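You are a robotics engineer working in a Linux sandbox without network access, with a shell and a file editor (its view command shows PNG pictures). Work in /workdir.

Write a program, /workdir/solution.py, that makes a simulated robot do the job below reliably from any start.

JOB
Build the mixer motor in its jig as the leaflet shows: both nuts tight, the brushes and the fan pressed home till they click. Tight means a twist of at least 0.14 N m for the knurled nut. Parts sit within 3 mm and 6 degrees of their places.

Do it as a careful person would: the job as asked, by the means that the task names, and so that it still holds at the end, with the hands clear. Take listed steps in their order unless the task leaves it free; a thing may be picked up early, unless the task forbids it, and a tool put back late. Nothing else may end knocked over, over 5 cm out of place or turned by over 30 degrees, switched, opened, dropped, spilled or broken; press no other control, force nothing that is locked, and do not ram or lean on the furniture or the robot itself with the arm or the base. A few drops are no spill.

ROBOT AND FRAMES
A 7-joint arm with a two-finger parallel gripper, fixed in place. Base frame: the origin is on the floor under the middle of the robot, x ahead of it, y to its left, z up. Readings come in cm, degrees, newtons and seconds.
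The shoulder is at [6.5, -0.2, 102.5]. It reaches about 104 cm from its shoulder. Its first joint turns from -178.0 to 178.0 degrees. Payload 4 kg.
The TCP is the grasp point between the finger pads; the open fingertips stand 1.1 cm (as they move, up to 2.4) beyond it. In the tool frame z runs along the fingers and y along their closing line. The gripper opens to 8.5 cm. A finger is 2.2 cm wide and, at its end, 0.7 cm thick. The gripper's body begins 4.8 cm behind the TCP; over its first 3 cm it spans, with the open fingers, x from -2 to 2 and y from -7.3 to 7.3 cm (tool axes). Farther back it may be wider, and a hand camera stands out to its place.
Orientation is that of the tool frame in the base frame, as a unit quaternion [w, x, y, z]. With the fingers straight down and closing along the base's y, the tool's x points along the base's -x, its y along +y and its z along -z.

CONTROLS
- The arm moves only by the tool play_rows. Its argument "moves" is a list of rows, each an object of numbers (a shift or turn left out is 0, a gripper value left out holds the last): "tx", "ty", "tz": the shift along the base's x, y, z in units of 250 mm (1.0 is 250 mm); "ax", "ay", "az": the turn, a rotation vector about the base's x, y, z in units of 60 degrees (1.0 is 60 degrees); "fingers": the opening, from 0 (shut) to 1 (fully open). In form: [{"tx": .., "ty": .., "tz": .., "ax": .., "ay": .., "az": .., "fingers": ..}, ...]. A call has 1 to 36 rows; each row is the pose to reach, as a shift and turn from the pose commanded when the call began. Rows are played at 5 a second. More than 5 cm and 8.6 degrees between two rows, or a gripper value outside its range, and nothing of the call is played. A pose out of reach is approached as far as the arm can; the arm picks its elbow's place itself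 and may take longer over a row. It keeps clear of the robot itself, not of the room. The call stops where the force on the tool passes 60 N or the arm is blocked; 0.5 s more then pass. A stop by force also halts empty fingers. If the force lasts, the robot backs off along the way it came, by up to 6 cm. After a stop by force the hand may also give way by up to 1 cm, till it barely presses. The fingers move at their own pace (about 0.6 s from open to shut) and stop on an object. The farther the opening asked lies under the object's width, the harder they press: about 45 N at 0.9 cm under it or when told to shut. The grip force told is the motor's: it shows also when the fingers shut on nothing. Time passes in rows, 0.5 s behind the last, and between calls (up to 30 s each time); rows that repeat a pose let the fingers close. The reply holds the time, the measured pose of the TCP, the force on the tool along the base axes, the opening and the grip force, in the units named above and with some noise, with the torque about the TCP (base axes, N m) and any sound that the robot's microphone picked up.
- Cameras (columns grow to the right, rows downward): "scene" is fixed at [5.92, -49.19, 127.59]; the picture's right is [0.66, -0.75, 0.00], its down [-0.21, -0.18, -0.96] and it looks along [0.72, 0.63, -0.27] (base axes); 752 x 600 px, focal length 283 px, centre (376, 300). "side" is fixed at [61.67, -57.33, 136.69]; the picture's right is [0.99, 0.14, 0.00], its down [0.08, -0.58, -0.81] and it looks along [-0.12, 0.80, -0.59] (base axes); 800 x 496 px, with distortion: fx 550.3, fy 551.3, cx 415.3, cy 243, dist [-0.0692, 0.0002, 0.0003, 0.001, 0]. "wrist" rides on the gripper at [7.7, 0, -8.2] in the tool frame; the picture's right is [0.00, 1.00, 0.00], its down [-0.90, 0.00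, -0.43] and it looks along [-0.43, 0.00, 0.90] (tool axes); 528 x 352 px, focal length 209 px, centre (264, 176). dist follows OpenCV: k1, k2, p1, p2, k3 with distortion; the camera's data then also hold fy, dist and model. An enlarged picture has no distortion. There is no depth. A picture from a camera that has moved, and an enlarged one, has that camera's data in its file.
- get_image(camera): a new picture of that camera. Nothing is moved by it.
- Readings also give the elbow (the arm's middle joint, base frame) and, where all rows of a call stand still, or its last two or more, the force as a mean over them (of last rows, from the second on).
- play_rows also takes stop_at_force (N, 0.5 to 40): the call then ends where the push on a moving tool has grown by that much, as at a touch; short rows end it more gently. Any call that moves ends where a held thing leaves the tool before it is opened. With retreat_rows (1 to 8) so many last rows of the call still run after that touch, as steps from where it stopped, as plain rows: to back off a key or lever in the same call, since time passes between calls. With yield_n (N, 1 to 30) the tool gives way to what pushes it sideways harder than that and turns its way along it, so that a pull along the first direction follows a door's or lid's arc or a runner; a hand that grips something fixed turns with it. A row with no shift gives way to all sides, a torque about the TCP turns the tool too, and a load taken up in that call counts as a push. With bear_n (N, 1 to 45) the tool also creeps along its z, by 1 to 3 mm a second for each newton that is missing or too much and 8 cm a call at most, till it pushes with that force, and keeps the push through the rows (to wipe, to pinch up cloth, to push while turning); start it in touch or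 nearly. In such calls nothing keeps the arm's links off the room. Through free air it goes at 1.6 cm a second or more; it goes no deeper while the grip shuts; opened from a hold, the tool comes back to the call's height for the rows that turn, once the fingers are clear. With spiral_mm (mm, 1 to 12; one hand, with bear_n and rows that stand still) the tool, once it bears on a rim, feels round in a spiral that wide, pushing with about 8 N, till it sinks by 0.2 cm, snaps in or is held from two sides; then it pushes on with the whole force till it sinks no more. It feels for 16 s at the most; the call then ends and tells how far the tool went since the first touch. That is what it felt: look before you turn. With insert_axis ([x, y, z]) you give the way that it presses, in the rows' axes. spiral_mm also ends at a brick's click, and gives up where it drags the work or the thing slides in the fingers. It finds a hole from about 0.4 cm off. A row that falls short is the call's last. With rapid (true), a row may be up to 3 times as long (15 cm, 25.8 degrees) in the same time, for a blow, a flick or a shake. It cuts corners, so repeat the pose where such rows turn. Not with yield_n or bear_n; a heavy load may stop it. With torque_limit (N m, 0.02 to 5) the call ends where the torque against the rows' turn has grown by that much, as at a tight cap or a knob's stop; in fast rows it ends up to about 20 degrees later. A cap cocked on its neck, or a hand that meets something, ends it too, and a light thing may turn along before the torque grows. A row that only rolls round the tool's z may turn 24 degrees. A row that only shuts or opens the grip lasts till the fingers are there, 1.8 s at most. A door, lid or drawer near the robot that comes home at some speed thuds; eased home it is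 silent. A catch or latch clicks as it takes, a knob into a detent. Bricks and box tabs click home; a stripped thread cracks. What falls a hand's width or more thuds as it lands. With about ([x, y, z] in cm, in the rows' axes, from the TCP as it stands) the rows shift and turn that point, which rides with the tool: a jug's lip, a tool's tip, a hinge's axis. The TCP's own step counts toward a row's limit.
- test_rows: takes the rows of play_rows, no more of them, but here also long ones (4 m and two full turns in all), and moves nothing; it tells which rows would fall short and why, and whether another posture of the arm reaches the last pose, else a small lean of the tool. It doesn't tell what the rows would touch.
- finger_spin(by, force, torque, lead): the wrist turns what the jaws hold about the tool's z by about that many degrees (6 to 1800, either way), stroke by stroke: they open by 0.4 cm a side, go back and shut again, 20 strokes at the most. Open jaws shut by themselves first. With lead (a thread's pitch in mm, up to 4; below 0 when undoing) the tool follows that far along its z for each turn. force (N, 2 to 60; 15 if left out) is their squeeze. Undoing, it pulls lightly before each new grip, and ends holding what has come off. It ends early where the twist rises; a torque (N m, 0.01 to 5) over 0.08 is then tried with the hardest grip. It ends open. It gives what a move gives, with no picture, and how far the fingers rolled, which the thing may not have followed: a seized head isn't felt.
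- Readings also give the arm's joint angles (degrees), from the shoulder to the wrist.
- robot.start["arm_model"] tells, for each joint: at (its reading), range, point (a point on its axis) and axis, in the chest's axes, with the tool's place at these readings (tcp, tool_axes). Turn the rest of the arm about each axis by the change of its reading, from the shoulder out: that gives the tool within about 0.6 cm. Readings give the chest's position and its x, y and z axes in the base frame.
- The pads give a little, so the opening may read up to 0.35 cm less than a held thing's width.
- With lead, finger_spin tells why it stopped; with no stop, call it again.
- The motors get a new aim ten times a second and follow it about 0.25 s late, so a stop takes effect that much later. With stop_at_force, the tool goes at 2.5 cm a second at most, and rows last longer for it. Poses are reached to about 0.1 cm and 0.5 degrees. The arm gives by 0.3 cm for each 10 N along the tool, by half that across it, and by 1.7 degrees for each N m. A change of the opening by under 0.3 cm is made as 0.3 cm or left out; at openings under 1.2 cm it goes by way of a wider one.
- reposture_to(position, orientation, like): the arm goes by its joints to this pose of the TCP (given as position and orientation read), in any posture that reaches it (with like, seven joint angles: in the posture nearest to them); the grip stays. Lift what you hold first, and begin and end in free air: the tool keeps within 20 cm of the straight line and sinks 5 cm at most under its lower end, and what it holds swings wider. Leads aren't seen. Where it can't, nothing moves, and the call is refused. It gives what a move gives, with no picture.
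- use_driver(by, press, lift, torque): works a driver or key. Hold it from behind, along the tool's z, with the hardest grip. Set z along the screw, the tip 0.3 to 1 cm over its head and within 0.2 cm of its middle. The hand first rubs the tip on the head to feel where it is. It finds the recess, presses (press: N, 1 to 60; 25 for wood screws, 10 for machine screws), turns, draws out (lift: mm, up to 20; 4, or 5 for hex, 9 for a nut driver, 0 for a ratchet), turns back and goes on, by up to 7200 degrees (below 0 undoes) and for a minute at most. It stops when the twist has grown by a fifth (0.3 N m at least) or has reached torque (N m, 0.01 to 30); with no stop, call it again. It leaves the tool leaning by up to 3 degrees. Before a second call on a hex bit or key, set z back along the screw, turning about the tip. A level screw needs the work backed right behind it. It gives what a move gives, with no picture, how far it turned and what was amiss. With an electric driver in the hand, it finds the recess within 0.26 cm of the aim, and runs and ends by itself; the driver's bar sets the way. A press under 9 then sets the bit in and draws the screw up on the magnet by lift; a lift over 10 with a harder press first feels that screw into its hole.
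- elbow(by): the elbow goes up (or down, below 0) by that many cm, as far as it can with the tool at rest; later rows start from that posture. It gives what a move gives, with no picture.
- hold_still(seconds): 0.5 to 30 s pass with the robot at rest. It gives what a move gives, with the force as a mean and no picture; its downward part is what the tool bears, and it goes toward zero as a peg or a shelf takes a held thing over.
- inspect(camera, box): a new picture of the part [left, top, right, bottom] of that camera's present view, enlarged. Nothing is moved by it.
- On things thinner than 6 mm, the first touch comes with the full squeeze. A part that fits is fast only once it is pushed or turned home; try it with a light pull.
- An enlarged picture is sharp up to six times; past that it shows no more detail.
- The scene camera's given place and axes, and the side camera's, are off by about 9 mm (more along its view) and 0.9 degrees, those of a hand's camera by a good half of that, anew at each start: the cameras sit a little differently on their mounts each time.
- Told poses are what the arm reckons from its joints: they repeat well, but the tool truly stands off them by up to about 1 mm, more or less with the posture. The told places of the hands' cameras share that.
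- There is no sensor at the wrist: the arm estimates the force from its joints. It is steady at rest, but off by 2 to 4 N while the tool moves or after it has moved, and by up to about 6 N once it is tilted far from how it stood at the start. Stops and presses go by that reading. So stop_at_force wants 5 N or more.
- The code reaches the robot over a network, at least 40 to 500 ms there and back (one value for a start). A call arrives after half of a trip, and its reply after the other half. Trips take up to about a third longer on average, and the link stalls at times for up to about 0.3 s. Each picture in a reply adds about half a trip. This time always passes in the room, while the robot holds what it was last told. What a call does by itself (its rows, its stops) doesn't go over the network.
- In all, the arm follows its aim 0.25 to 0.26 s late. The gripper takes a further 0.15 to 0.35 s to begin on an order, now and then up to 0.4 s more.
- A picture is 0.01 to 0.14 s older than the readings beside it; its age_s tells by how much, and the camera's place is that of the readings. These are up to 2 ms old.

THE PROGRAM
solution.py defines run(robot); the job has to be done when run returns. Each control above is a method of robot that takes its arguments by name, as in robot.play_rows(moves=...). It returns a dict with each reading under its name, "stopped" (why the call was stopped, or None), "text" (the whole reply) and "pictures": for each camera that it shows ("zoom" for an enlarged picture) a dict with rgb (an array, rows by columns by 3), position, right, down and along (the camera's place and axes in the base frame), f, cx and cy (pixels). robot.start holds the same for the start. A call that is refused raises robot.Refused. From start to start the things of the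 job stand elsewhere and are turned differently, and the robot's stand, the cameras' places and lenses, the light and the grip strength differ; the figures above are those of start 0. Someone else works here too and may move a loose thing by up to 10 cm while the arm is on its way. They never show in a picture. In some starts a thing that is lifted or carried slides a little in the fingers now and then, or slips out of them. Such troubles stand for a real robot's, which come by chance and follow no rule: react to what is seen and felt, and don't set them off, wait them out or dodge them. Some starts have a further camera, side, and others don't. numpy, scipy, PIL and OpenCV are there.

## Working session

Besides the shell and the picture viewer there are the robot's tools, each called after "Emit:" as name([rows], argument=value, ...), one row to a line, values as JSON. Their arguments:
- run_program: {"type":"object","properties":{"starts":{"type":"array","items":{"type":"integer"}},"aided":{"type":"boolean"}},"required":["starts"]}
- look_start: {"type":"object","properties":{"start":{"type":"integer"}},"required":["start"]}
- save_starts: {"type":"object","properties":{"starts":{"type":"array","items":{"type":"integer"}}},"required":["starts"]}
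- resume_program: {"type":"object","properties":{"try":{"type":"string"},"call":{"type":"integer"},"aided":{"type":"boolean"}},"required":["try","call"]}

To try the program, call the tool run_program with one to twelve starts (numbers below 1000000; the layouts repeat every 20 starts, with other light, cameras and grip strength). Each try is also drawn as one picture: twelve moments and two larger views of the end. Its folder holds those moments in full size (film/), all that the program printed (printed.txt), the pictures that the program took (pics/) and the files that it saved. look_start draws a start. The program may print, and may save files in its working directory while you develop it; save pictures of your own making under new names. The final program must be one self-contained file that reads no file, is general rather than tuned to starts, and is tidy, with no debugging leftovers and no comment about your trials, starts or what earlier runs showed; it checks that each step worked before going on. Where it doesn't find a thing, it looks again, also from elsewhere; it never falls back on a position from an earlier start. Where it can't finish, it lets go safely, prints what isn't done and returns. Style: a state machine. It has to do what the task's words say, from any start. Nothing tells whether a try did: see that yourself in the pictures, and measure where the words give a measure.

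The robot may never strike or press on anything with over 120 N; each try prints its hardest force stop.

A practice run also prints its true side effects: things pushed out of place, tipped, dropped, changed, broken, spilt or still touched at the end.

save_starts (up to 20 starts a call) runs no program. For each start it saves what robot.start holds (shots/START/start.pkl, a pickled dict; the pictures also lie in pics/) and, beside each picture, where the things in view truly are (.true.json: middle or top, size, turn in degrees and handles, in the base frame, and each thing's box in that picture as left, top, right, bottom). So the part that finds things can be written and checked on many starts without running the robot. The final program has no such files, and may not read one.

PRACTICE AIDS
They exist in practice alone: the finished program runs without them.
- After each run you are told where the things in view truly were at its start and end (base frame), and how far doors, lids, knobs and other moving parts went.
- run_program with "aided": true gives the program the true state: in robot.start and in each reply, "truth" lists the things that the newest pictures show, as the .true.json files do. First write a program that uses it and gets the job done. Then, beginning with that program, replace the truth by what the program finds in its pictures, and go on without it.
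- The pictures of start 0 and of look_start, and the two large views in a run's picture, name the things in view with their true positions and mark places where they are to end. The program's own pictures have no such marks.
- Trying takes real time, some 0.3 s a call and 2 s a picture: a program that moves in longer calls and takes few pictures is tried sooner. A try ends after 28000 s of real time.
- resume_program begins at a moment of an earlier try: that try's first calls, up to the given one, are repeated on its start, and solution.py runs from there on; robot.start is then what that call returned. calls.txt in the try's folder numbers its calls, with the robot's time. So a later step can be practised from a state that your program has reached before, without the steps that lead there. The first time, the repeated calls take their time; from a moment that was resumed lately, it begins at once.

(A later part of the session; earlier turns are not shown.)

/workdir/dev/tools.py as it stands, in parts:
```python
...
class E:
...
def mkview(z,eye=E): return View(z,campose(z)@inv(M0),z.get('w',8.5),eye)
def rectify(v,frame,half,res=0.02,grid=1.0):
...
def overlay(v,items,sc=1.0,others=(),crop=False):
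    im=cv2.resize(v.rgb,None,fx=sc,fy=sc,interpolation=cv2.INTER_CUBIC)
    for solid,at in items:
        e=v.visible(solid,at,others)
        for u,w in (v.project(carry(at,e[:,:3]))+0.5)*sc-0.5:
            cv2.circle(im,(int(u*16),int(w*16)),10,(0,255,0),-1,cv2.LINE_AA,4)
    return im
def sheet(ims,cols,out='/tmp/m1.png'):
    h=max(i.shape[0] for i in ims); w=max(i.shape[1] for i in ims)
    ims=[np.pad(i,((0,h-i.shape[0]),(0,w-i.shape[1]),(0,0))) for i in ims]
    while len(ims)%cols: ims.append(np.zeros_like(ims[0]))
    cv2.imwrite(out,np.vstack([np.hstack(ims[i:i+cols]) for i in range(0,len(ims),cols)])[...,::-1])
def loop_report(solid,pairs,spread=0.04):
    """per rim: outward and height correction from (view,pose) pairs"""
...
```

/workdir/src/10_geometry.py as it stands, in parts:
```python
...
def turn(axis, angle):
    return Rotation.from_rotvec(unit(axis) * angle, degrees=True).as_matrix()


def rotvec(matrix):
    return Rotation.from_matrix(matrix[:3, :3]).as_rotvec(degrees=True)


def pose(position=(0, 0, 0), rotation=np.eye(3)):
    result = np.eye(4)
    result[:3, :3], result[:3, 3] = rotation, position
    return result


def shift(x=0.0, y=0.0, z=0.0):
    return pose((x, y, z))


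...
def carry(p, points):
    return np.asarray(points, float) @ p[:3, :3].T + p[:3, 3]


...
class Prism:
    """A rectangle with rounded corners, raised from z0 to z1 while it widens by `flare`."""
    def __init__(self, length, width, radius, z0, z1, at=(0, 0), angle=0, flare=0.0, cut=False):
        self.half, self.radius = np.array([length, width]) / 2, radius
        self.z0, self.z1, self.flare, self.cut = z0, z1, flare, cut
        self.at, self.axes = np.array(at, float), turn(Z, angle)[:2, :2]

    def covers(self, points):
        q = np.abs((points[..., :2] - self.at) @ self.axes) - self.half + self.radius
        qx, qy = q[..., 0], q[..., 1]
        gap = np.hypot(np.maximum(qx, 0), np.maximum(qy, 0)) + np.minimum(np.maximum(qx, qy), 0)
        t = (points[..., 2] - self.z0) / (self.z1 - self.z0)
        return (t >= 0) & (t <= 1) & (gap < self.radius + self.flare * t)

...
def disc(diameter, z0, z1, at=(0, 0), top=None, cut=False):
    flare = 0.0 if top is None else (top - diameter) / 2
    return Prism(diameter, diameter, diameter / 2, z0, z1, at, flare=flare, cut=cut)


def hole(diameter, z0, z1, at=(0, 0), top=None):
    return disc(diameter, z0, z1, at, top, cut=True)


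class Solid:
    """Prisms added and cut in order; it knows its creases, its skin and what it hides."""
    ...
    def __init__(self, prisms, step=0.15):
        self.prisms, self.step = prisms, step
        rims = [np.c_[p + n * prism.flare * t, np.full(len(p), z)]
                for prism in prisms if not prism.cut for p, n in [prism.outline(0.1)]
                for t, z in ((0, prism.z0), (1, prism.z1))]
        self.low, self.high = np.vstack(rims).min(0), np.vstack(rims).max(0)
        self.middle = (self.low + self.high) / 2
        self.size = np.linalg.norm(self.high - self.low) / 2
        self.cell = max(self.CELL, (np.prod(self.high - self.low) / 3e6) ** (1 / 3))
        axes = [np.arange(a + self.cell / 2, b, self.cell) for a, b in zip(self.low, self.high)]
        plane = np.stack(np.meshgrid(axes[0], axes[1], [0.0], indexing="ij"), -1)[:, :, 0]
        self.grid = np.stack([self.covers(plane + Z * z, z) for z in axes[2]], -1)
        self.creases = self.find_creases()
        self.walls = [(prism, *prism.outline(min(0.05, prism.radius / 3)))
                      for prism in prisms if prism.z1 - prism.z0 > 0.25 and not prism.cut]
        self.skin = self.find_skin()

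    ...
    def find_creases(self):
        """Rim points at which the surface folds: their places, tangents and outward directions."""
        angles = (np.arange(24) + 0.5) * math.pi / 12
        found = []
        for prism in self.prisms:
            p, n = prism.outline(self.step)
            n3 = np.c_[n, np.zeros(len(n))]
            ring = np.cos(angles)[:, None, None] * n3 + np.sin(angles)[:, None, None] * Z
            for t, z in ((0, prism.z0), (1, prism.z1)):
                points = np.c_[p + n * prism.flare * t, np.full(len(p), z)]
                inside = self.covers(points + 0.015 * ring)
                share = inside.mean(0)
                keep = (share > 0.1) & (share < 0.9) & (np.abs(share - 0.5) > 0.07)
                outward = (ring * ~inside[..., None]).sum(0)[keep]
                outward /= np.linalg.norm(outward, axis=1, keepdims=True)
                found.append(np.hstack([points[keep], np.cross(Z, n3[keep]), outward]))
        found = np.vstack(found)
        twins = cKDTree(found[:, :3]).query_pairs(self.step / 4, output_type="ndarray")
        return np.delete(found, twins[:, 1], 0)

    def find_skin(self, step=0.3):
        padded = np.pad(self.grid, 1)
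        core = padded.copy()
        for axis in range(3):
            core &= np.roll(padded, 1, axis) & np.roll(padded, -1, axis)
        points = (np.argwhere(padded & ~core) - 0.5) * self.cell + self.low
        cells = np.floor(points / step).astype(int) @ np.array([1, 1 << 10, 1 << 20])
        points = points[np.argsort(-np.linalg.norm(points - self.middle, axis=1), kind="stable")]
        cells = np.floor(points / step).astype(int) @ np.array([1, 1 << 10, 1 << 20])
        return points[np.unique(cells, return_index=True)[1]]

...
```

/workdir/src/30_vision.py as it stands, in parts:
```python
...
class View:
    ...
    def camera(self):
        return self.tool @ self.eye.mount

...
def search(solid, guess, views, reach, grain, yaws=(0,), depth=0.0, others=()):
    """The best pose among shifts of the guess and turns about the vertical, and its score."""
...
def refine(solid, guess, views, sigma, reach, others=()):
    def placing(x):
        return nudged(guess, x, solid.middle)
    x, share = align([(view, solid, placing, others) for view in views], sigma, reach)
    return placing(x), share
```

View /tmp/m1.png

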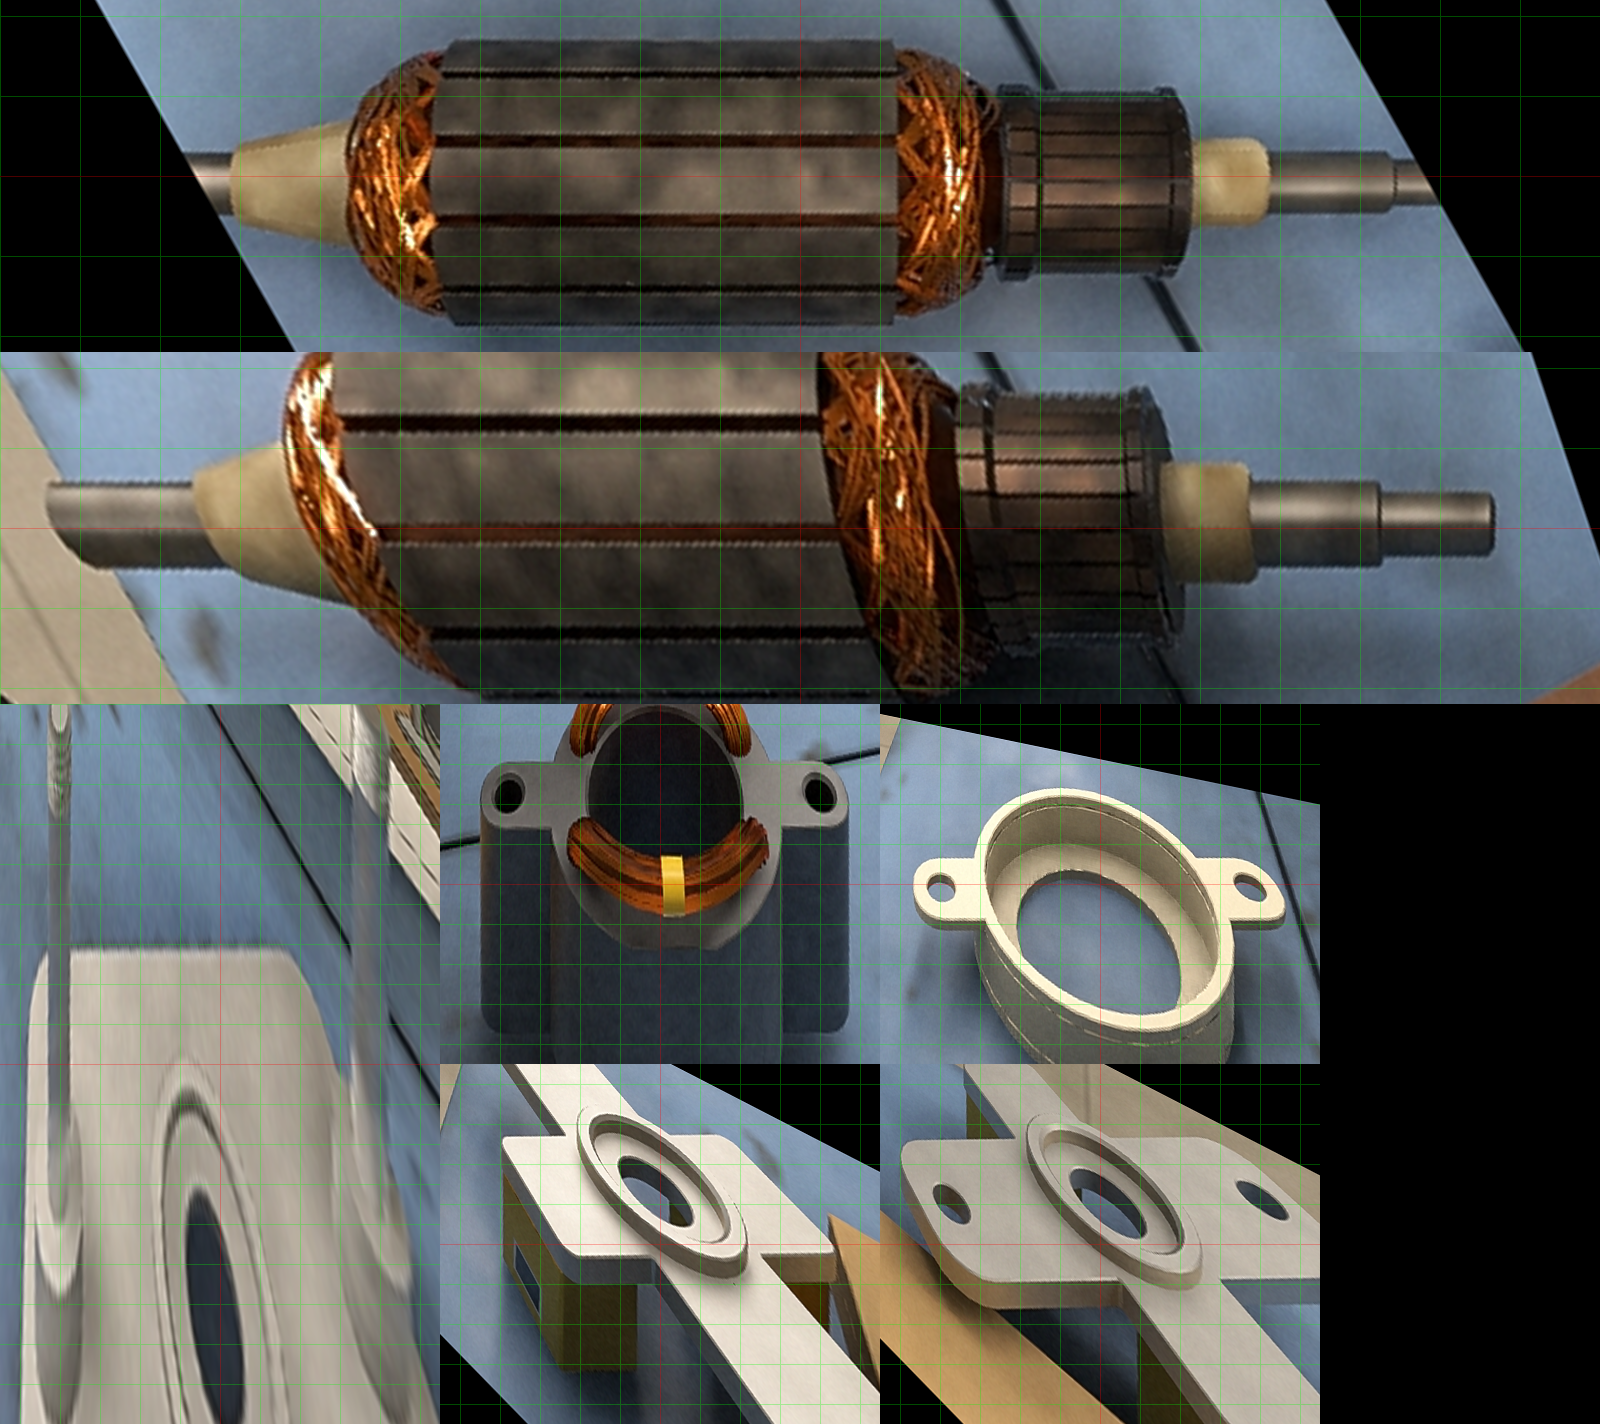

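```bash
cd /workdir; python3 - <<'EOF'
s=open('src/10_geometry.py').read()
s=s.replace('''        self.at, self.axes = np.array(at, float), turn(Z, angle)[:2, :2]
''','''        self.at, self.axes = np.array(at, float), turn(Z, angle)[:2, :2]
        self.rims, self.sides = (0, 1), not cut

    def shows(self, rims=(), sides=False):
        """Say which rims (0 foot, 1 top) and whether the sides make edges in a picture."""
        self.rims, self.sides = rims, sides
        return self
''')
s=s.replace('''            for t, z in ((0, prism.z0), (1, prism.z1)):
                points = np.c_[p + n * prism.flare * t, np.full(len(p), z)]
                inside''','''            for t in prism.rims:
                points = np.c_[p + n * prism.flare * t, np.full(len(p), (prism.z0, prism.z1)[t])]
                inside''')
s=s.replace("prism.z1 - prism.z0 > 0.25 and not prism.cut","prism.z1 - prism.z0 > 0.25 and prism.sides")
s=s.replace('''        cells = np.floor(points / step).astype(int) @ np.array([1, 1 << 10, 1 << 20])
        points = points[np.argsort''','''        points = points[np.argsort''')
open('src/10_geometry.py','w').write(s)
EOF
cat > src/22_models.py <<'EOF'


# ---------------------------------------------------------------- the things
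# Each stands on z = 0 of its own frame; x runs from stud to stud.

STUD_X = 3.9
STUDS = ((STUD_X, 0), (-STUD_X, 0))
FEET = [(a * 3.6, b * 1.6) for a in (1, -1) for b in (1, -1)]


def seat(z):
    """A bearing's seat on a plate whose top is at z."""
    return [disc(2.9, z, z + 0.35), hole(2.28, z - 0.1, z + 0.36), hole(2.28, z + 0.27, z + 0.351, top=2.44),
            hole(1.24, z - 1, z)]


SHAPES = {
    "jig": [Prism(15, 10, 0.02, 0, 1.8)]
           + [p for at in FEET for p in (hole(1.06, 0.8, 1.8, at).shows(), hole(1.06, 1.72, 1.801, at, top=1.22))]
           + [disc(0.8, 1.8, 1.83, (a * 6.5, b * 3.95)) for a in (1, -1) for b in (1, -1)],
    "board": [Prism(20, 12, 0.02, 0, 0.8)],
    "block": [Prism(8, 8, 0.02, 0, 2.4), hole(0.88, 0.6, 2.4).shows(), hole(0.88, 2.32, 2.401, top=1.04)],
    "lower bracket": [Prism(9.6, 5, 0.8, 0.8, 1.4)] + seat(1.4) + [disc(1.0, 0, 0.8, at) for at in FEET]
                     + [p for at in STUDS for p in (disc(1.3, 1.4, 4.6, at), disc(0.6, 4.6, 16.7, at))],
    "bearing": [disc(2.2, 0, 0.7), hole(1.9, 0.67, 0.701).shows((1,)), disc(1.2, 0.6, 0.7), hole(0.84, -0.1, 0.701)],
    "air baffle": [disc(6.05, 0, 1.7), Prism(9.2, 1.6, 0.75, 1.4, 1.7), hole(5.5, 0.2, 1.701), hole(3.7, -0.1, 0.3)]
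                  + [hole(0.72, 1.3, 1.701, at) for at in STUDS],
    "field coil": [disc(5.7, 0.85, 6.35), Prism(9.2, 1.36, 0.67, 0.85, 6.35)]
                  + [Prism(4, 0.5, 0.02, 0, 7, (0, y), cut=True) for y in (3, -3)]
                  + [p.shows() for z0, z1 in ((0, 0.85), (6.35, 7.2))
                     for p in (disc(5.3, z0, z1), Prism(6, 1.5, 0.02, z0, z1, cut=True))]
                  + [hole(3.9, -0.1, 7.3).shows(), hole(3.9, 6.3, 6.351).shows((1,))]
                  + [p for at in STUDS for p in (hole(0.7, 0, 7, at).shows(), hole(0.7, 6.27, 6.351, at, top=0.86))],
    "armature": [disc(0.8, 0, 16.25), disc(0.6, 16.25, 17.7), disc(1.0, 1.85, 3.3, top=1.55),
                 disc(1.8, 3.3, 3.7, top=2.7).shows(), disc(2.7, 3.7, 4.55, top=3.3).shows(), disc(3.56, 4.55, 10),
                 disc(3.3, 10, 10.8, top=2.8).shows(), disc(2.8, 10.8, 11.3, top=1.9).shows(),
                 disc(2.25, 11.4, 13.6), disc(1.1, 13.6, 14.65)],
    "sleeve": [disc(1.2, 0, 4.2), hole(0.7, -0.1, 4.201)],
    "upper bracket": [Prism(9.4, 2.45, 0.8, 2.55, 3.15), Prism(2.2, 6.4, 0.3, 2.55, 3.15)] + seat(3.15)
                     + [Prism(1.5, 1.7, 0.02, 0, 2.55, (0, y)) for y in (2.35, -2.35)]
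                     + [hole(0.72, 2.5, 3.151, at) for at in STUDS],
    "nut": [disc(1.2, 0, 0.6), disc(1.9, 0.6, 1.6), hole(0.66, -0.1, 1.601)],
    "brush": [Prism(1.7, 1.4, 0.1, 0, 1.4, (-0.85, 0)), Prism(1.7, 0.6, 0.02, 0.3, 1.1, (0.85, 0))],
    "fan": [disc(5, 0, 0.2), disc(1.56, 0, 1.6)] + [Prism(4.96, 0.12, 0.02, 0.2, 1.3, angle=a).shows((1,)) for a in range(0, 180, 30)]
           + [hole(0.64, -0.1, 1.601)],
}
SOLIDS = {name: Solid(prisms, 0.25 if name in ("jig", "board", "block") else 0.12) for name, prisms in SHAPES.items()}
EOF
cat > /tmp/a.py <<'EOF'
import time; t0=time.time()
exec(open('/workdir/dev/tools.py').read())
print(time.time()-t0)
E.mount=pickle.load(open('/tmp/mount0.pkl','rb'))
D=pickle.load(open('runs/006_start0/views.pkl','rb'))
D5=pickle.load(open('runs/005_start0/views.pkl','rb'))
def up(c,yaw,z=72): return pose([*c,z],turn(Z,yaw))
T={'lower bracket':(['lower','lowerb'],up([65.4,28.6],-40)),'air baffle':(['baffle'],up([43.6,53.8],18)),'field coil':(['coil'],up([53.5,39.3],-100)),'upper bracket':(['upper'],up([41.6,28.5],-44)),
'armature':(['arm'],pose([45.2,65.8,73.8],turn(Z,61)@turn(X,90))@shift(z=-8.85)),'bearing':(['bear'],up([48.6,6.5],0,73.4)),'sleeve':(['sleeve'],up([57.8,27],0)),'nut':(['nut'],up([48.3,-12.9],0)),
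'brush':(['brush'],up([62.4,-4.5],15)),'fan':(['fan'],up([57.1,-10.6],50)),'block':(['block'],up([55.8,55],0))}
ims=[]
for n in sys.argv[1].split(','):
    ks,g=T[n]; S=SOLIDS[n]
    V=[mkview(d[k]) for d in (D,D5) for k in d if k[0] in ks]
    g,s=search(S,g,V,0.3,0.1,[-1,0,1]); g,sh=refine(S,g,V,[.3,.3,.01,.1,.1,2],0.2)
    print(n,len(V),round(s,2),round(sh,2),g[:3,3],rotvec(g))
    pairs=[(v,refine(S,g,[v],[.03,.03,.01,.05,.05,.2],0.1)[0]) for v in V]
    loop_report(S,pairs,0.1)
    ims+=[overlay(v,[(S,a)],0.9) for v,a in ([pairs[i] for i in (1,2,-1,-3)])]
sheet(ims,4)
EOF
python3 /tmp/a.py "lower bracket,air baffle,field coil,upper bracket,armature" | grep -v -E "at \[-3|at \[ 0.   -2"
```

```text
2.2113187313079834
lower bracket 8 0.44 0.31 [65.365 28.739 72.031] [  0.262  -0.136 -39.954]
  0 add at [0. 0.] size [9.6 5. ] -> [9.702 5.102]  z 0.80 -> 0.929  n=984 w=0.49
  0 add at [0. 0.] size [9.6 5. ] -> [9.674 5.074]  z 1.40 -> 1.351  n=1672 w=0.56
  1 add at [0. 0.] size [2.9 2.9] -> [2.882 2.882]  z 1.40 -> 1.673  n=487 w=0.38
  1 add at [0. 0.] size [2.9 2.9] -> [2.851 2.851]  z 1.75 -> 1.928  n=608 w=0.44
  2 cut at [0. 0.] size [2.28 2.28] -> [2.292 2.292]  z 1.30 -> 1.279  n=401 w=0.46
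  3 cut at [0. 0.] size [2.28 2.28] -> [2.439 2.439]  z 1.67 -> 1.748  n=480 w=0.54
  3 cut at [0. 0.] size [2.44 2.44] -> [2.44 2.44]  z 1.75 -> 1.770  n=480 w=0.55
  6 add at [ 3.6 -1.6] size [1. 1.] -> [0.837 0.837]  z 0.00 -> 0.069  n=16 w=0.31
  9 add at [3.9 0. ] size [1.3 1.3] -> [1.162 1.162]  z 1.40 -> 1.530  n=170 w=0.23
  9 add at [3.9 0. ] size [1.3 1.3] -> [1.178 1.178]  z 4.60 -> 4.824  n=241 w=0.26
  10 add at [3.9 0. ] size [0.6 0.6] -> [0.423 0.423]  z 4.60 -> 4.766  n=86 w=0.21
  10 add at [3.9 0. ] size [0.6 0.6] -> [0.632 0.632]  z 16.70 -> 16.809  n=48 w=0.33
air baffle 6 0.72 0.46 [43.525 53.884 72.047] [-0.023  0.012 17.984]
  0 add at [0. 0.] size [6.05 6.05] -> [6.095 6.095]  z 0.00 -> 0.062  n=326 w=0.81
  0 add at [0. 0.] size [6.05 6.05] -> [6.098 6.098]  z 1.70 -> 1.704  n=792 w=0.89
  1 add at [0. 0.] size [9.2 1.6] -> [9.218 1.618]  z 1.40 -> 1.461  n=233 w=0.66
  1 add at [0. 0.] size [9.2 1.6] -> [9.223 1.623]  z 1.70 -> 1.700  n=405 w=0.83
  2 cut at [0. 0.] size [5.5 5.5] -> [5.43 5.43]  z 0.20 -> 0.345  n=509 w=0.51
  2 cut at [0. 0.] size [5.5 5.5] -> [5.5 5.5]  z 1.70 -> 1.699  n=864 w=0.88
  4 cut at [3.9 0. ] size [0.72 0.72] -> [0.691 0.691]  z 1.70 -> 1.699  n=120 w=0.90
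field coil 6 0.54 0.36 [53.494 39.429 71.984] [   0.008   -0.093 -100.131]
  0 add at [0. 0.] size [5.7 5.7] -> [5.634 5.634]  z 0.85 -> 0.987  n=243 w=0.40
  0 add at [0. 0.] size [5.7 5.7] -> [5.714 5.714]  z 6.35 -> 6.241  n=438 w=0.50
  1 add at [0. 0.] size [9.2  1.36] -> [9.187 1.347]  z 0.85 -> 1.095  n=172 w=0.32
  1 add at [0. 0.] size [9.2  1.36] -> [9.19 1.35]  z 6.35 -> 6.316  n=442 w=0.55
  7 cut at [0. 0.] size [6.  1.5] -> [5.963 1.463]  z 6.35 -> 6.315  n=40 w=0.51
  9 cut at [0. 0.] size [3.9 3.9] -> [3.889 3.889]  z 6.35 -> 6.333  n=141 w=0.66
  11 cut at [3.9 0. ] size [0.7 0.7] -> [0.66 0.66]  z 6.27 -> 6.236  n=120 w=0.61
  11 cut at [3.9 0. ] size [0.86 0.86] -> [0.783 0.783]  z 6.35 -> 6.345  n=120 w=0.53
upper bracket 6 0.62 0.42 [41.522 28.614 71.965] [  0.032   0.058 -43.725]
  0 add at [0. 0.] size [9.4  2.45] -> [9.475 2.525]  z 2.55 -> 2.580  n=446 w=0.70
  0 add at [0. 0.] size [9.4  2.45] -> [9.423 2.473]  z 3.15 -> 3.157  n=891 w=0.72
  1 add at [0. 0.] size [2.2 6.4] -> [2.243 6.443]  z 2.55 -> 2.571  n=266 w=0.79
  1 add at [0. 0.] size [2.2 6.4] -> [2.185 6.385]  z 3.15 -> 3.154  n=604 w=0.79
  2 add at [0. 0.] size [2.9 2.9] -> [2.861 2.861]  z 3.15 -> 3.189  n=323 w=0.81
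  2 add at [0. 0.] size [2.9 2.9] -> [2.813 2.813]  z 3.50 -> 3.558  n=456 w=0.60
  3 cut at [0. 0.] size [2.28 2.28] -> [2.256 2.256]  z 3.05 -> 3.188  n=245 w=0.82
  4 cut at [0. 0.] size [2.28 2.28] -> [2.407 2.407]  z 3.42 -> 3.454  n=360 w=0.57
  4 cut at [0. 0.] size [2.44 2.44] -> [2.416 2.416]  z 3.50 -> 3.431  n=360 w=0.52
  6 add at [0.   2.35] size [1.5 1.7] -> [1.559 1.759]  z 0.00 -> -0.019  n=59 w=0.17
  8 cut at [3.9 0. ] size [0.72 0.72] -> [0.706 0.706]  z 3.15 -> 3.149  n=120 w=0.85
armature 6 0.39 0.4 [37.385 70.129 73.816] [80.574 47.529 47.551]
  0 add at [0. 0.] size [0.8 0.8] -> [0.746 0.746]  z 0.00 -> -0.016  n=54 w=0.46
  0 add at [0. 0.] size [0.8 0.8] -> [0.752 0.752]  z 16.25 -> 16.195  n=105 w=0.28
  1 add at [0. 0.] size [0.6 0.6] -> [0.751 0.751]  z 16.25 -> 16.216  n=49 w=0.24
  1 add at [0. 0.] size [0.6 0.6] -> [0.481 0.481]  z 17.70 -> 17.641  n=48 w=0.61
  2 add at [0. 0.] size [1. 1.] -> [1.04 1.04]  z 1.85 -> 1.901  n=95 w=0.44
  2 add at [0. 0.] size [1.55 1.55] -> [1.672 1.672]  z 3.30 -> 3.400  n=51 w=0.44
  5 add at [0. 0.] size [3.56 3.56] -> [3.56 3.56]  z 4.55 -> 4.617  n=326 w=0.48
  5 add at [0. 0.] size [3.56 3.56] -> [3.57 3.57]  z 10.00 -> 10.018  n=361 w=0.58
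  8 add at [0. 0.] size [2.25 2.25] -> [2.335 2.335]  z 11.40 -> 11.335  n=203 w=0.57
  8 add at [0. 0.] size [2.25 2.25] -> [2.262 2.262]  z 13.60 -> 13.582  n=268 w=0.43
  9 add at [0. 0.] size [1.1 1.1] -> [1.078 1.078]  z 13.60 -> 13.585  n=80 w=0.68
  9 add at [0. 0.] size [1.1 1.1] -> [1.023 1.023]  z 14.65 -> 14.648  n=132 w=0.35
```

View /tmp/m1.png

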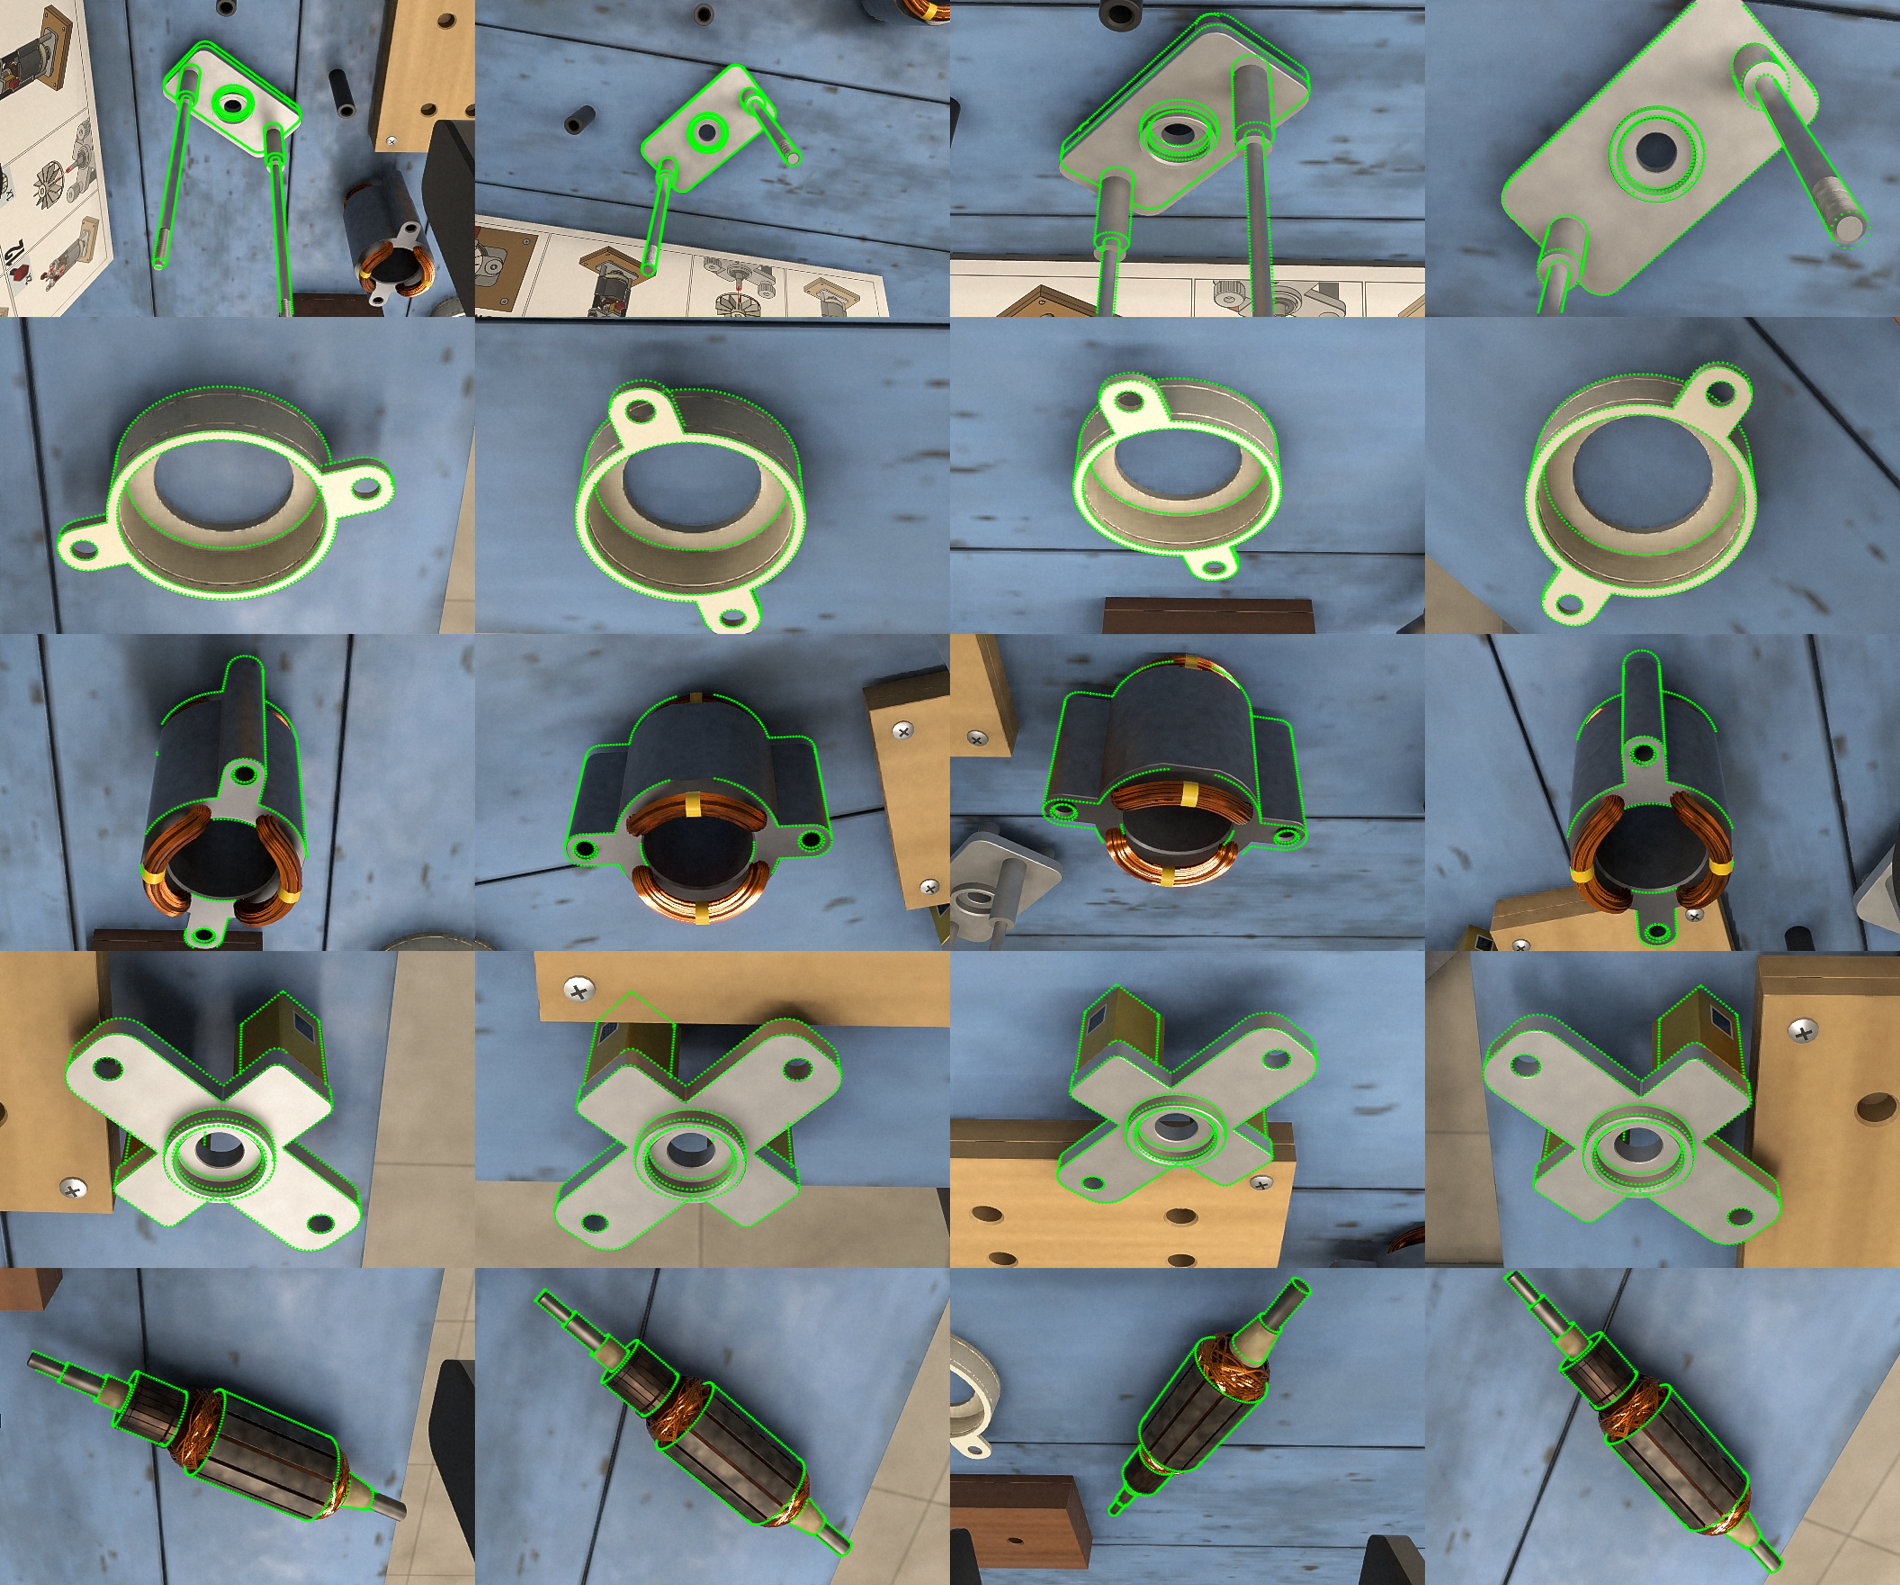

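```bash
cd /workdir; cat > src/22_models.py <<'EOF'


# ---------------------------------------------------------------- the things
# Each stands on z = 0 of its own frame; x runs from stud to stud.

STUD_X = 3.9
STUDS = ((STUD_X, 0), (-STUD_X, 0))
FEET = [(a * 3.6, b * 1.6) for a in (1, -1) for b in (1, -1)]


def seat(z):
    """A bearing's seat on a plate whose top is at z."""
    return [disc(2.86, z, z + 0.4), hole(2.26, z, z + 0.32).shows((0,)), hole(2.26, z + 0.32, z + 0.4, top=2.42),
            hole(1.24, z - 0.6, z)]


SHAPES = {
    "jig": [Prism(15, 10, 0.02, 0, 1.8)]
           + [p for at in FEET for p in (hole(1.06, 0.8, 1.8, at).shows(), hole(1.06, 1.72, 1.8, at, top=1.22))]
           + [disc(0.8, 1.8, 1.83, (a * 6.5, b * 3.95)) for a in (1, -1) for b in (1, -1)],
    "board": [Prism(20, 12, 0.02, 0, 0.8)],
    "block": [Prism(8, 8, 0.02, 0, 2.4), hole(0.88, 0.6, 2.4).shows(), hole(0.88, 2.32, 2.4, top=1.04)],
    "lower bracket": [Prism(9.6, 5, 0.8, 1.1, 1.7)] + seat(1.7) + [disc(1.0, 0, 1.1, at) for at in FEET]
                     + [p for at in STUDS for p in (disc(1.2, 1.7, 5.0, at), disc(0.58, 5.0, 16.6, at).shows((0,), True),
                                                    disc(0.58, 16.6, 16.7, at, top=0.4).shows((1,)))],
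    "bearing": [disc(2.2, 0, 0.7), hole(1.9, 0.66, 0.7).shows((1,)), disc(1.2, 0.6, 0.7), hole(0.84, 0, 0.7)],
    "air baffle": [disc(6.1, 0, 1.7), Prism(9.2, 1.6, 0.75, 1.42, 1.7), hole(5.5, 0.3, 1.7), hole(3.9, 0, 0.3)]
                  + [hole(0.7, 1.42, 1.7, at) for at in STUDS],
    "field coil": [disc(5.7, 0.9, 6.3), Prism(9.2, 1.36, 0.67, 0.9, 6.3)]
                  + [Prism(4, 0.5, 0.02, 0.9, 6.3, (0, y), cut=True) for y in (3, -3)]
                  + [p.shows() for z0, z1 in ((0, 0.9), (6.3, 7.2))
                     for p in (disc(5.3, z0, z1), Prism(6, 1.5, 0.02, z0, z1, cut=True))]
                  + [hole(3.9, 0, 7.2).shows(), hole(3.9, 6.2, 6.3).shows((1,))]
                  + [p for at in STUDS for p in (hole(0.66, 0, 7, at).shows(), hole(0.66, 6.22, 6.3, at, top=0.82))],
    "armature": [disc(0.78, 0, 16.2), disc(0.58, 16.2, 17.7), disc(1.04, 1.9, 3.4, top=1.66),
                 disc(1.8, 3.4, 3.8, top=2.7).shows(), disc(2.7, 3.8, 4.6, top=3.3).shows(), disc(3.57, 4.6, 10),
                 disc(3.3, 10, 10.8, top=2.8).shows(), disc(2.8, 10.8, 11.3, top=1.9).shows(),
                 disc(2.28, 11.35, 13.6), disc(1.08, 13.6, 14.65)],
    "sleeve": [disc(1.2, 0, 4.2), hole(0.7, 0, 4.2)],
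    "upper bracket": [Prism(9.4, 2.46, 0.8, 2.5, 3.1), Prism(2.2, 6.4, 0.3, 2.5, 3.1)] + seat(3.1)
                     + [Prism(1.55, 1.7, 0.02, 0, 2.5, (0, y)) for y in (2.35, -2.35)]
                     + [hole(0.7, 2.5, 3.1, at) for at in STUDS],
    "nut": [disc(1.2, 0, 0.6), disc(1.9, 0.6, 1.6), hole(0.66, 0, 1.6)],
    "brush": [Prism(1.7, 1.4, 0.1, 0, 1.4, (-0.85, 0)), Prism(1.7, 0.6, 0.02, 0.3, 1.1, (0.85, 0))],
    "fan": [disc(5, 0, 0.2), disc(1.56, 0, 1.6)] + [Prism(4.96, 0.12, 0.02, 0.2, 1.3, angle=a).shows((1,)) for a in range(0, 180, 30)]
           + [hole(0.64, 0, 1.6)],
}
SOLIDS = {name: Solid(prisms, 0.25 if name in ("jig", "board", "block") else 0.12) for name, prisms in SHAPES.items()}
EOF
cat >> /tmp/a.py <<'EOF'
if 1:
    S=SOLIDS['upper bracket']; V=[mkview(d[k]) for d in (D,D5) for k in d if k[0]=='upper']
    g,sh=refine(S,T['upper bracket'][1],V,[.3,.3,.1,.1,.1,2],0.3); print(g[:3,3])
    r=[]
    for v in V:
        c=carry(inv(g),v.camera[:3,3])
        if abs(c[1])>8:
            gg=refine(S,g,[v],[.03,.03,.01,.05,.05,.2],0.1)[0]
            r.append(rectify(v,gg@pose([0,3.2*np.sign(c[1]),1.0],turn(X,90)),(1.3,1.6),1/100,0.5))
    sheet(ims[0::4]+ims[1::4]+r[:4],5)
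EOF
python3 /tmp/a.py "lower bracket,air baffle,bearing,sleeve,nut,brush,fan,block" | grep -v -E "at \[-3|at \[ 0.   -2"; python3 /tmp/a.py "lower bracket,bearing,nut,brush,fan" >/dev/null
```

```text
2.0765600204467773
lower bracket 8 0.53 0.45 [65.336 28.722 72.127] [  0.125  -0.027 -39.882]
  0 add at [0. 0.] size [9.6 5. ] -> [9.661 5.061]  z 1.10 -> 1.158  n=987 w=0.67
  0 add at [0. 0.] size [9.6 5. ] -> [9.609 5.009]  z 1.70 -> 1.681  n=1677 w=0.88
  1 add at [0. 0.] size [2.86 2.86] -> [2.889 2.889]  z 1.70 -> 1.732  n=467 w=0.57
  1 add at [0. 0.] size [2.86 2.86] -> [2.82 2.82]  z 2.10 -> 2.088  n=608 w=0.57
  2 cut at [0. 0.] size [2.26 2.26] -> [2.212 2.212]  z 1.70 -> 1.750  n=404 w=0.64
  2 cut at [0. 0.] size [2.26 2.26] -> [2.415 2.415]  z 2.02 -> 2.023  n=480 w=0.65
  3 cut at [0. 0.] size [2.26 2.26] -> [2.415 2.415]  z 2.02 -> 2.023  n=480 w=0.65
  3 cut at [0. 0.] size [2.42 2.42] -> [2.412 2.412]  z 2.10 -> 2.078  n=480 w=0.68
  4 cut at [0. 0.] size [1.24 1.24] -> [1.206 1.206]  z 1.10 -> 1.137  n=182 w=0.72
  4 cut at [0. 0.] size [1.24 1.24] -> [1.186 1.186]  z 1.70 -> 1.690  n=288 w=0.82
  6 add at [ 3.6 -1.6] size [1. 1.] -> [1.041 1.041]  z 0.00 -> 0.033  n=33 w=0.50
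  9 add at [3.9 0. ] size [1.2 1.2] -> [1.196 1.196]  z 1.70 -> 1.719  n=156 w=0.65
  9 add at [3.9 0. ] size [1.2 1.2] -> [1.207 1.207]  z 5.00 -> 5.016  n=216 w=0.59
  10 add at [3.9 0. ] size [0.58 0.58] -> [0.54 0.54]  z 5.00 -> 5.020  n=83 w=0.50
  11 add at [3.9 0. ] size [0.4 0.4] -> [0.395 0.395]  z 16.70 -> 16.695  n=48 w=0.65
air baffle 6 0.71 0.48 [43.527 53.89  72.054] [ 0.057  0.006 17.987]
  0 add at [0. 0.] size [6.1 6.1] -> [6.1 6.1]  z 0.00 -> 0.060  n=328 w=0.81
  0 add at [0. 0.] size [6.1 6.1] -> [6.1 6.1]  z 1.70 -> 1.699  n=816 w=0.89
  1 add at [0. 0.] size [9.2 1.6] -> [9.221 1.621]  z 1.42 -> 1.458  n=226 w=0.70
  1 add at [0. 0.] size [9.2 1.6] -> [9.223 1.623]  z 1.70 -> 1.695  n=405 w=0.83
  2 cut at [0. 0.] size [5.5 5.5] -> [5.431 5.431]  z 0.30 -> 0.340  n=513 w=0.52
  2 cut at [0. 0.] size [5.5 5.5] -> [5.502 5.502]  z 1.70 -> 1.694  n=864 w=0.88
  3 cut at [0. 0.] size [3.9 3.9] -> [3.896 3.896]  z 0.00 -> 0.028  n=417 w=0.65
  3 cut at [0. 0.] size [3.9 3.9] -> [3.87 3.87]  z 0.30 -> 0.298  n=528 w=0.90
  4 cut at [3.9 0. ] size [0.7 0.7] -> [0.7 0.7]  z 1.42 -> 1.480  n=65 w=0.55
  4 cut at [3.9 0. ] size [0.7 0.7] -> [0.693 0.693]  z 1.70 -> 1.694  n=120 w=0.91
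bearing 6 0.73 0.53 [48.535  6.676 73.411] [ 0.01  -0.006 -0.002]
  0 add at [0. 0.] size [2.2 2.2] -> [2.205 2.205]  z 0.00 -> 0.046  n=226 w=0.65
  0 add at [0. 0.] size [2.2 2.2] -> [2.151 2.151]  z 0.70 -> 0.724  n=360 w=0.72
  1 cut at [0. 0.] size [1.9 1.9] -> [1.877 1.877]  z 0.70 -> 0.708  n=312 w=0.82
  2 add at [0. 0.] size [1.2 1.2] -> [1.18 1.18]  z 0.70 -> 0.712  n=192 w=0.76
  3 cut at [0. 0.] size [0.84 0.84] -> [0.834 0.834]  z 0.00 -> -0.028  n=53 w=0.71
  3 cut at [0. 0.] size [0.84 0.84] -> [0.815 0.815]  z 0.70 -> 0.661  n=144 w=0.79
sleeve 5 0.73 0.59 [57.745 27.077 72.005] [0.008 0.003 1.007]
  0 add at [0. 0.] size [1.2 1.2] -> [1.186 1.186]  z 0.00 -> 0.121  n=86 w=0.53
  0 add at [0. 0.] size [1.2 1.2] -> [1.229 1.229]  z 4.20 -> 4.275  n=160 w=0.51
  1 cut at [0. 0.] size [0.7 0.7] -> [0.727 0.727]  z 0.00 -> 0.002  n=32 w=0.53
  1 cut at [0. 0.] size [0.7 0.7] -> [0.635 0.635]  z 4.20 -> 4.240  n=100 w=0.46
nut 6 0.59 0.42 [ 48.374 -12.717  72.013] [ 0.01  -0.001  1.   ]
  0 add at [0. 0.] size [1.2 1.2] -> [1.251 1.251]  z 0.00 -> 0.017  n=62 w=0.52
  1 add at [0. 0.] size [1.9 1.9] -> [1.922 1.922]  z 0.60 -> 0.762  n=198 w=0.48
  1 add at [0. 0.] size [1.9 1.9] -> [1.861 1.861]  z 1.60 -> 1.626  n=306 w=0.62
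  2 cut at [0. 0.] size [0.66 0.66] -> [0.673 0.673]  z 0.00 -> 0.007  n=40 w=0.57
  2 cut at [0. 0.] size [0.66 0.66] -> [0.651 0.651]  z 1.60 -> 1.627  n=120 w=0.66
brush 6 0.54 0.35 [62.408 -4.3   72.001] [-0.016  0.    14.124]
  0 add at [-0.85  0.  ] size [1.7 1.4] -> [1.702 1.402]  z 0.00 -> 0.109  n=147 w=0.50
  0 add at [-0.85  0.  ] size [1.7 1.4] -> [1.708 1.408]  z 1.40 -> 1.399  n=293 w=0.47
  1 add at [0.85 0.  ] size [1.7 0.6] -> [1.678 0.578]  z 0.30 -> 0.518  n=123 w=0.35
  1 add at [0.85 0.  ] size [1.7 0.6] -> [1.668 0.568]  z 1.10 -> 1.083  n=234 w=0.44
fan 6 0.6 0.48 [ 57.128 -10.427  71.996] [ 0.004 -0.034 50.323]
  0 add at [0. 0.] size [5. 5.] -> [5.025 5.025]  z 0.00 -> 0.181  n=514 w=0.61
  0 add at [0. 0.] size [5. 5.] -> [4.994 4.994]  z 0.20 -> 0.335  n=588 w=0.72
  1 add at [0. 0.] size [1.56 1.56] -> [1.599 1.599]  z 1.60 -> 1.682  n=264 w=0.67
  2 add at [0. 0.] size [4.96 0.12] -> [4.985 0.145]  z 1.30 -> 1.298  n=362 w=0.71
  3 add at [0. 0.] size [4.96 0.12] -> [4.981 0.141]  z 1.30 -> 1.311  n=364 w=0.80
  4 add at [0. 0.] size [4.96 0.12] -> [4.98 0.14]  z 1.30 -> 1.294  n=362 w=0.76
  5 add at [0. 0.] size [4.96 0.12] -> [4.984 0.144]  z 1.30 -> 1.301  n=362 w=0.72
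  6 add at [0. 0.] size [4.96 0.12] -> [4.985 0.145]  z 1.30 -> 1.299  n=364 w=0.77
  7 add at [0. 0.] size [4.96 0.12] -> [4.984 0.144]  z 1.30 -> 1.298  n=363 w=0.76
  8 cut at [0. 0.] size [0.64 0.64] -> [0.648 0.648]  z 0.00 -> 0.008  n=39 w=0.47
  8 cut at [0. 0.] size [0.64 0.64] -> [0.624 0.624]  z 1.60 -> 1.694  n=120 w=0.80
block 6 0.74 0.54 [55.675 55.086 72.024] [ 0.001 -0.006 -0.078]
  0 add at [0. 0.] size [8. 8.] -> [8.003 8.003]  z 0.00 -> 0.020  n=263 w=0.77
  0 add at [0. 0.] size [8. 8.] -> [8.006 8.006]  z 2.40 -> 2.398  n=780 w=0.77
  2 cut at [0. 0.] size [0.88 0.88] -> [0.857 0.857]  z 2.32 -> 2.317  n=72 w=0.78
  2 cut at [0. 0.] size [1.04 1.04] -> [1.033 1.033]  z 2.40 -> 2.459  n=72 w=0.56
[41.527 28.618 72.008]
```

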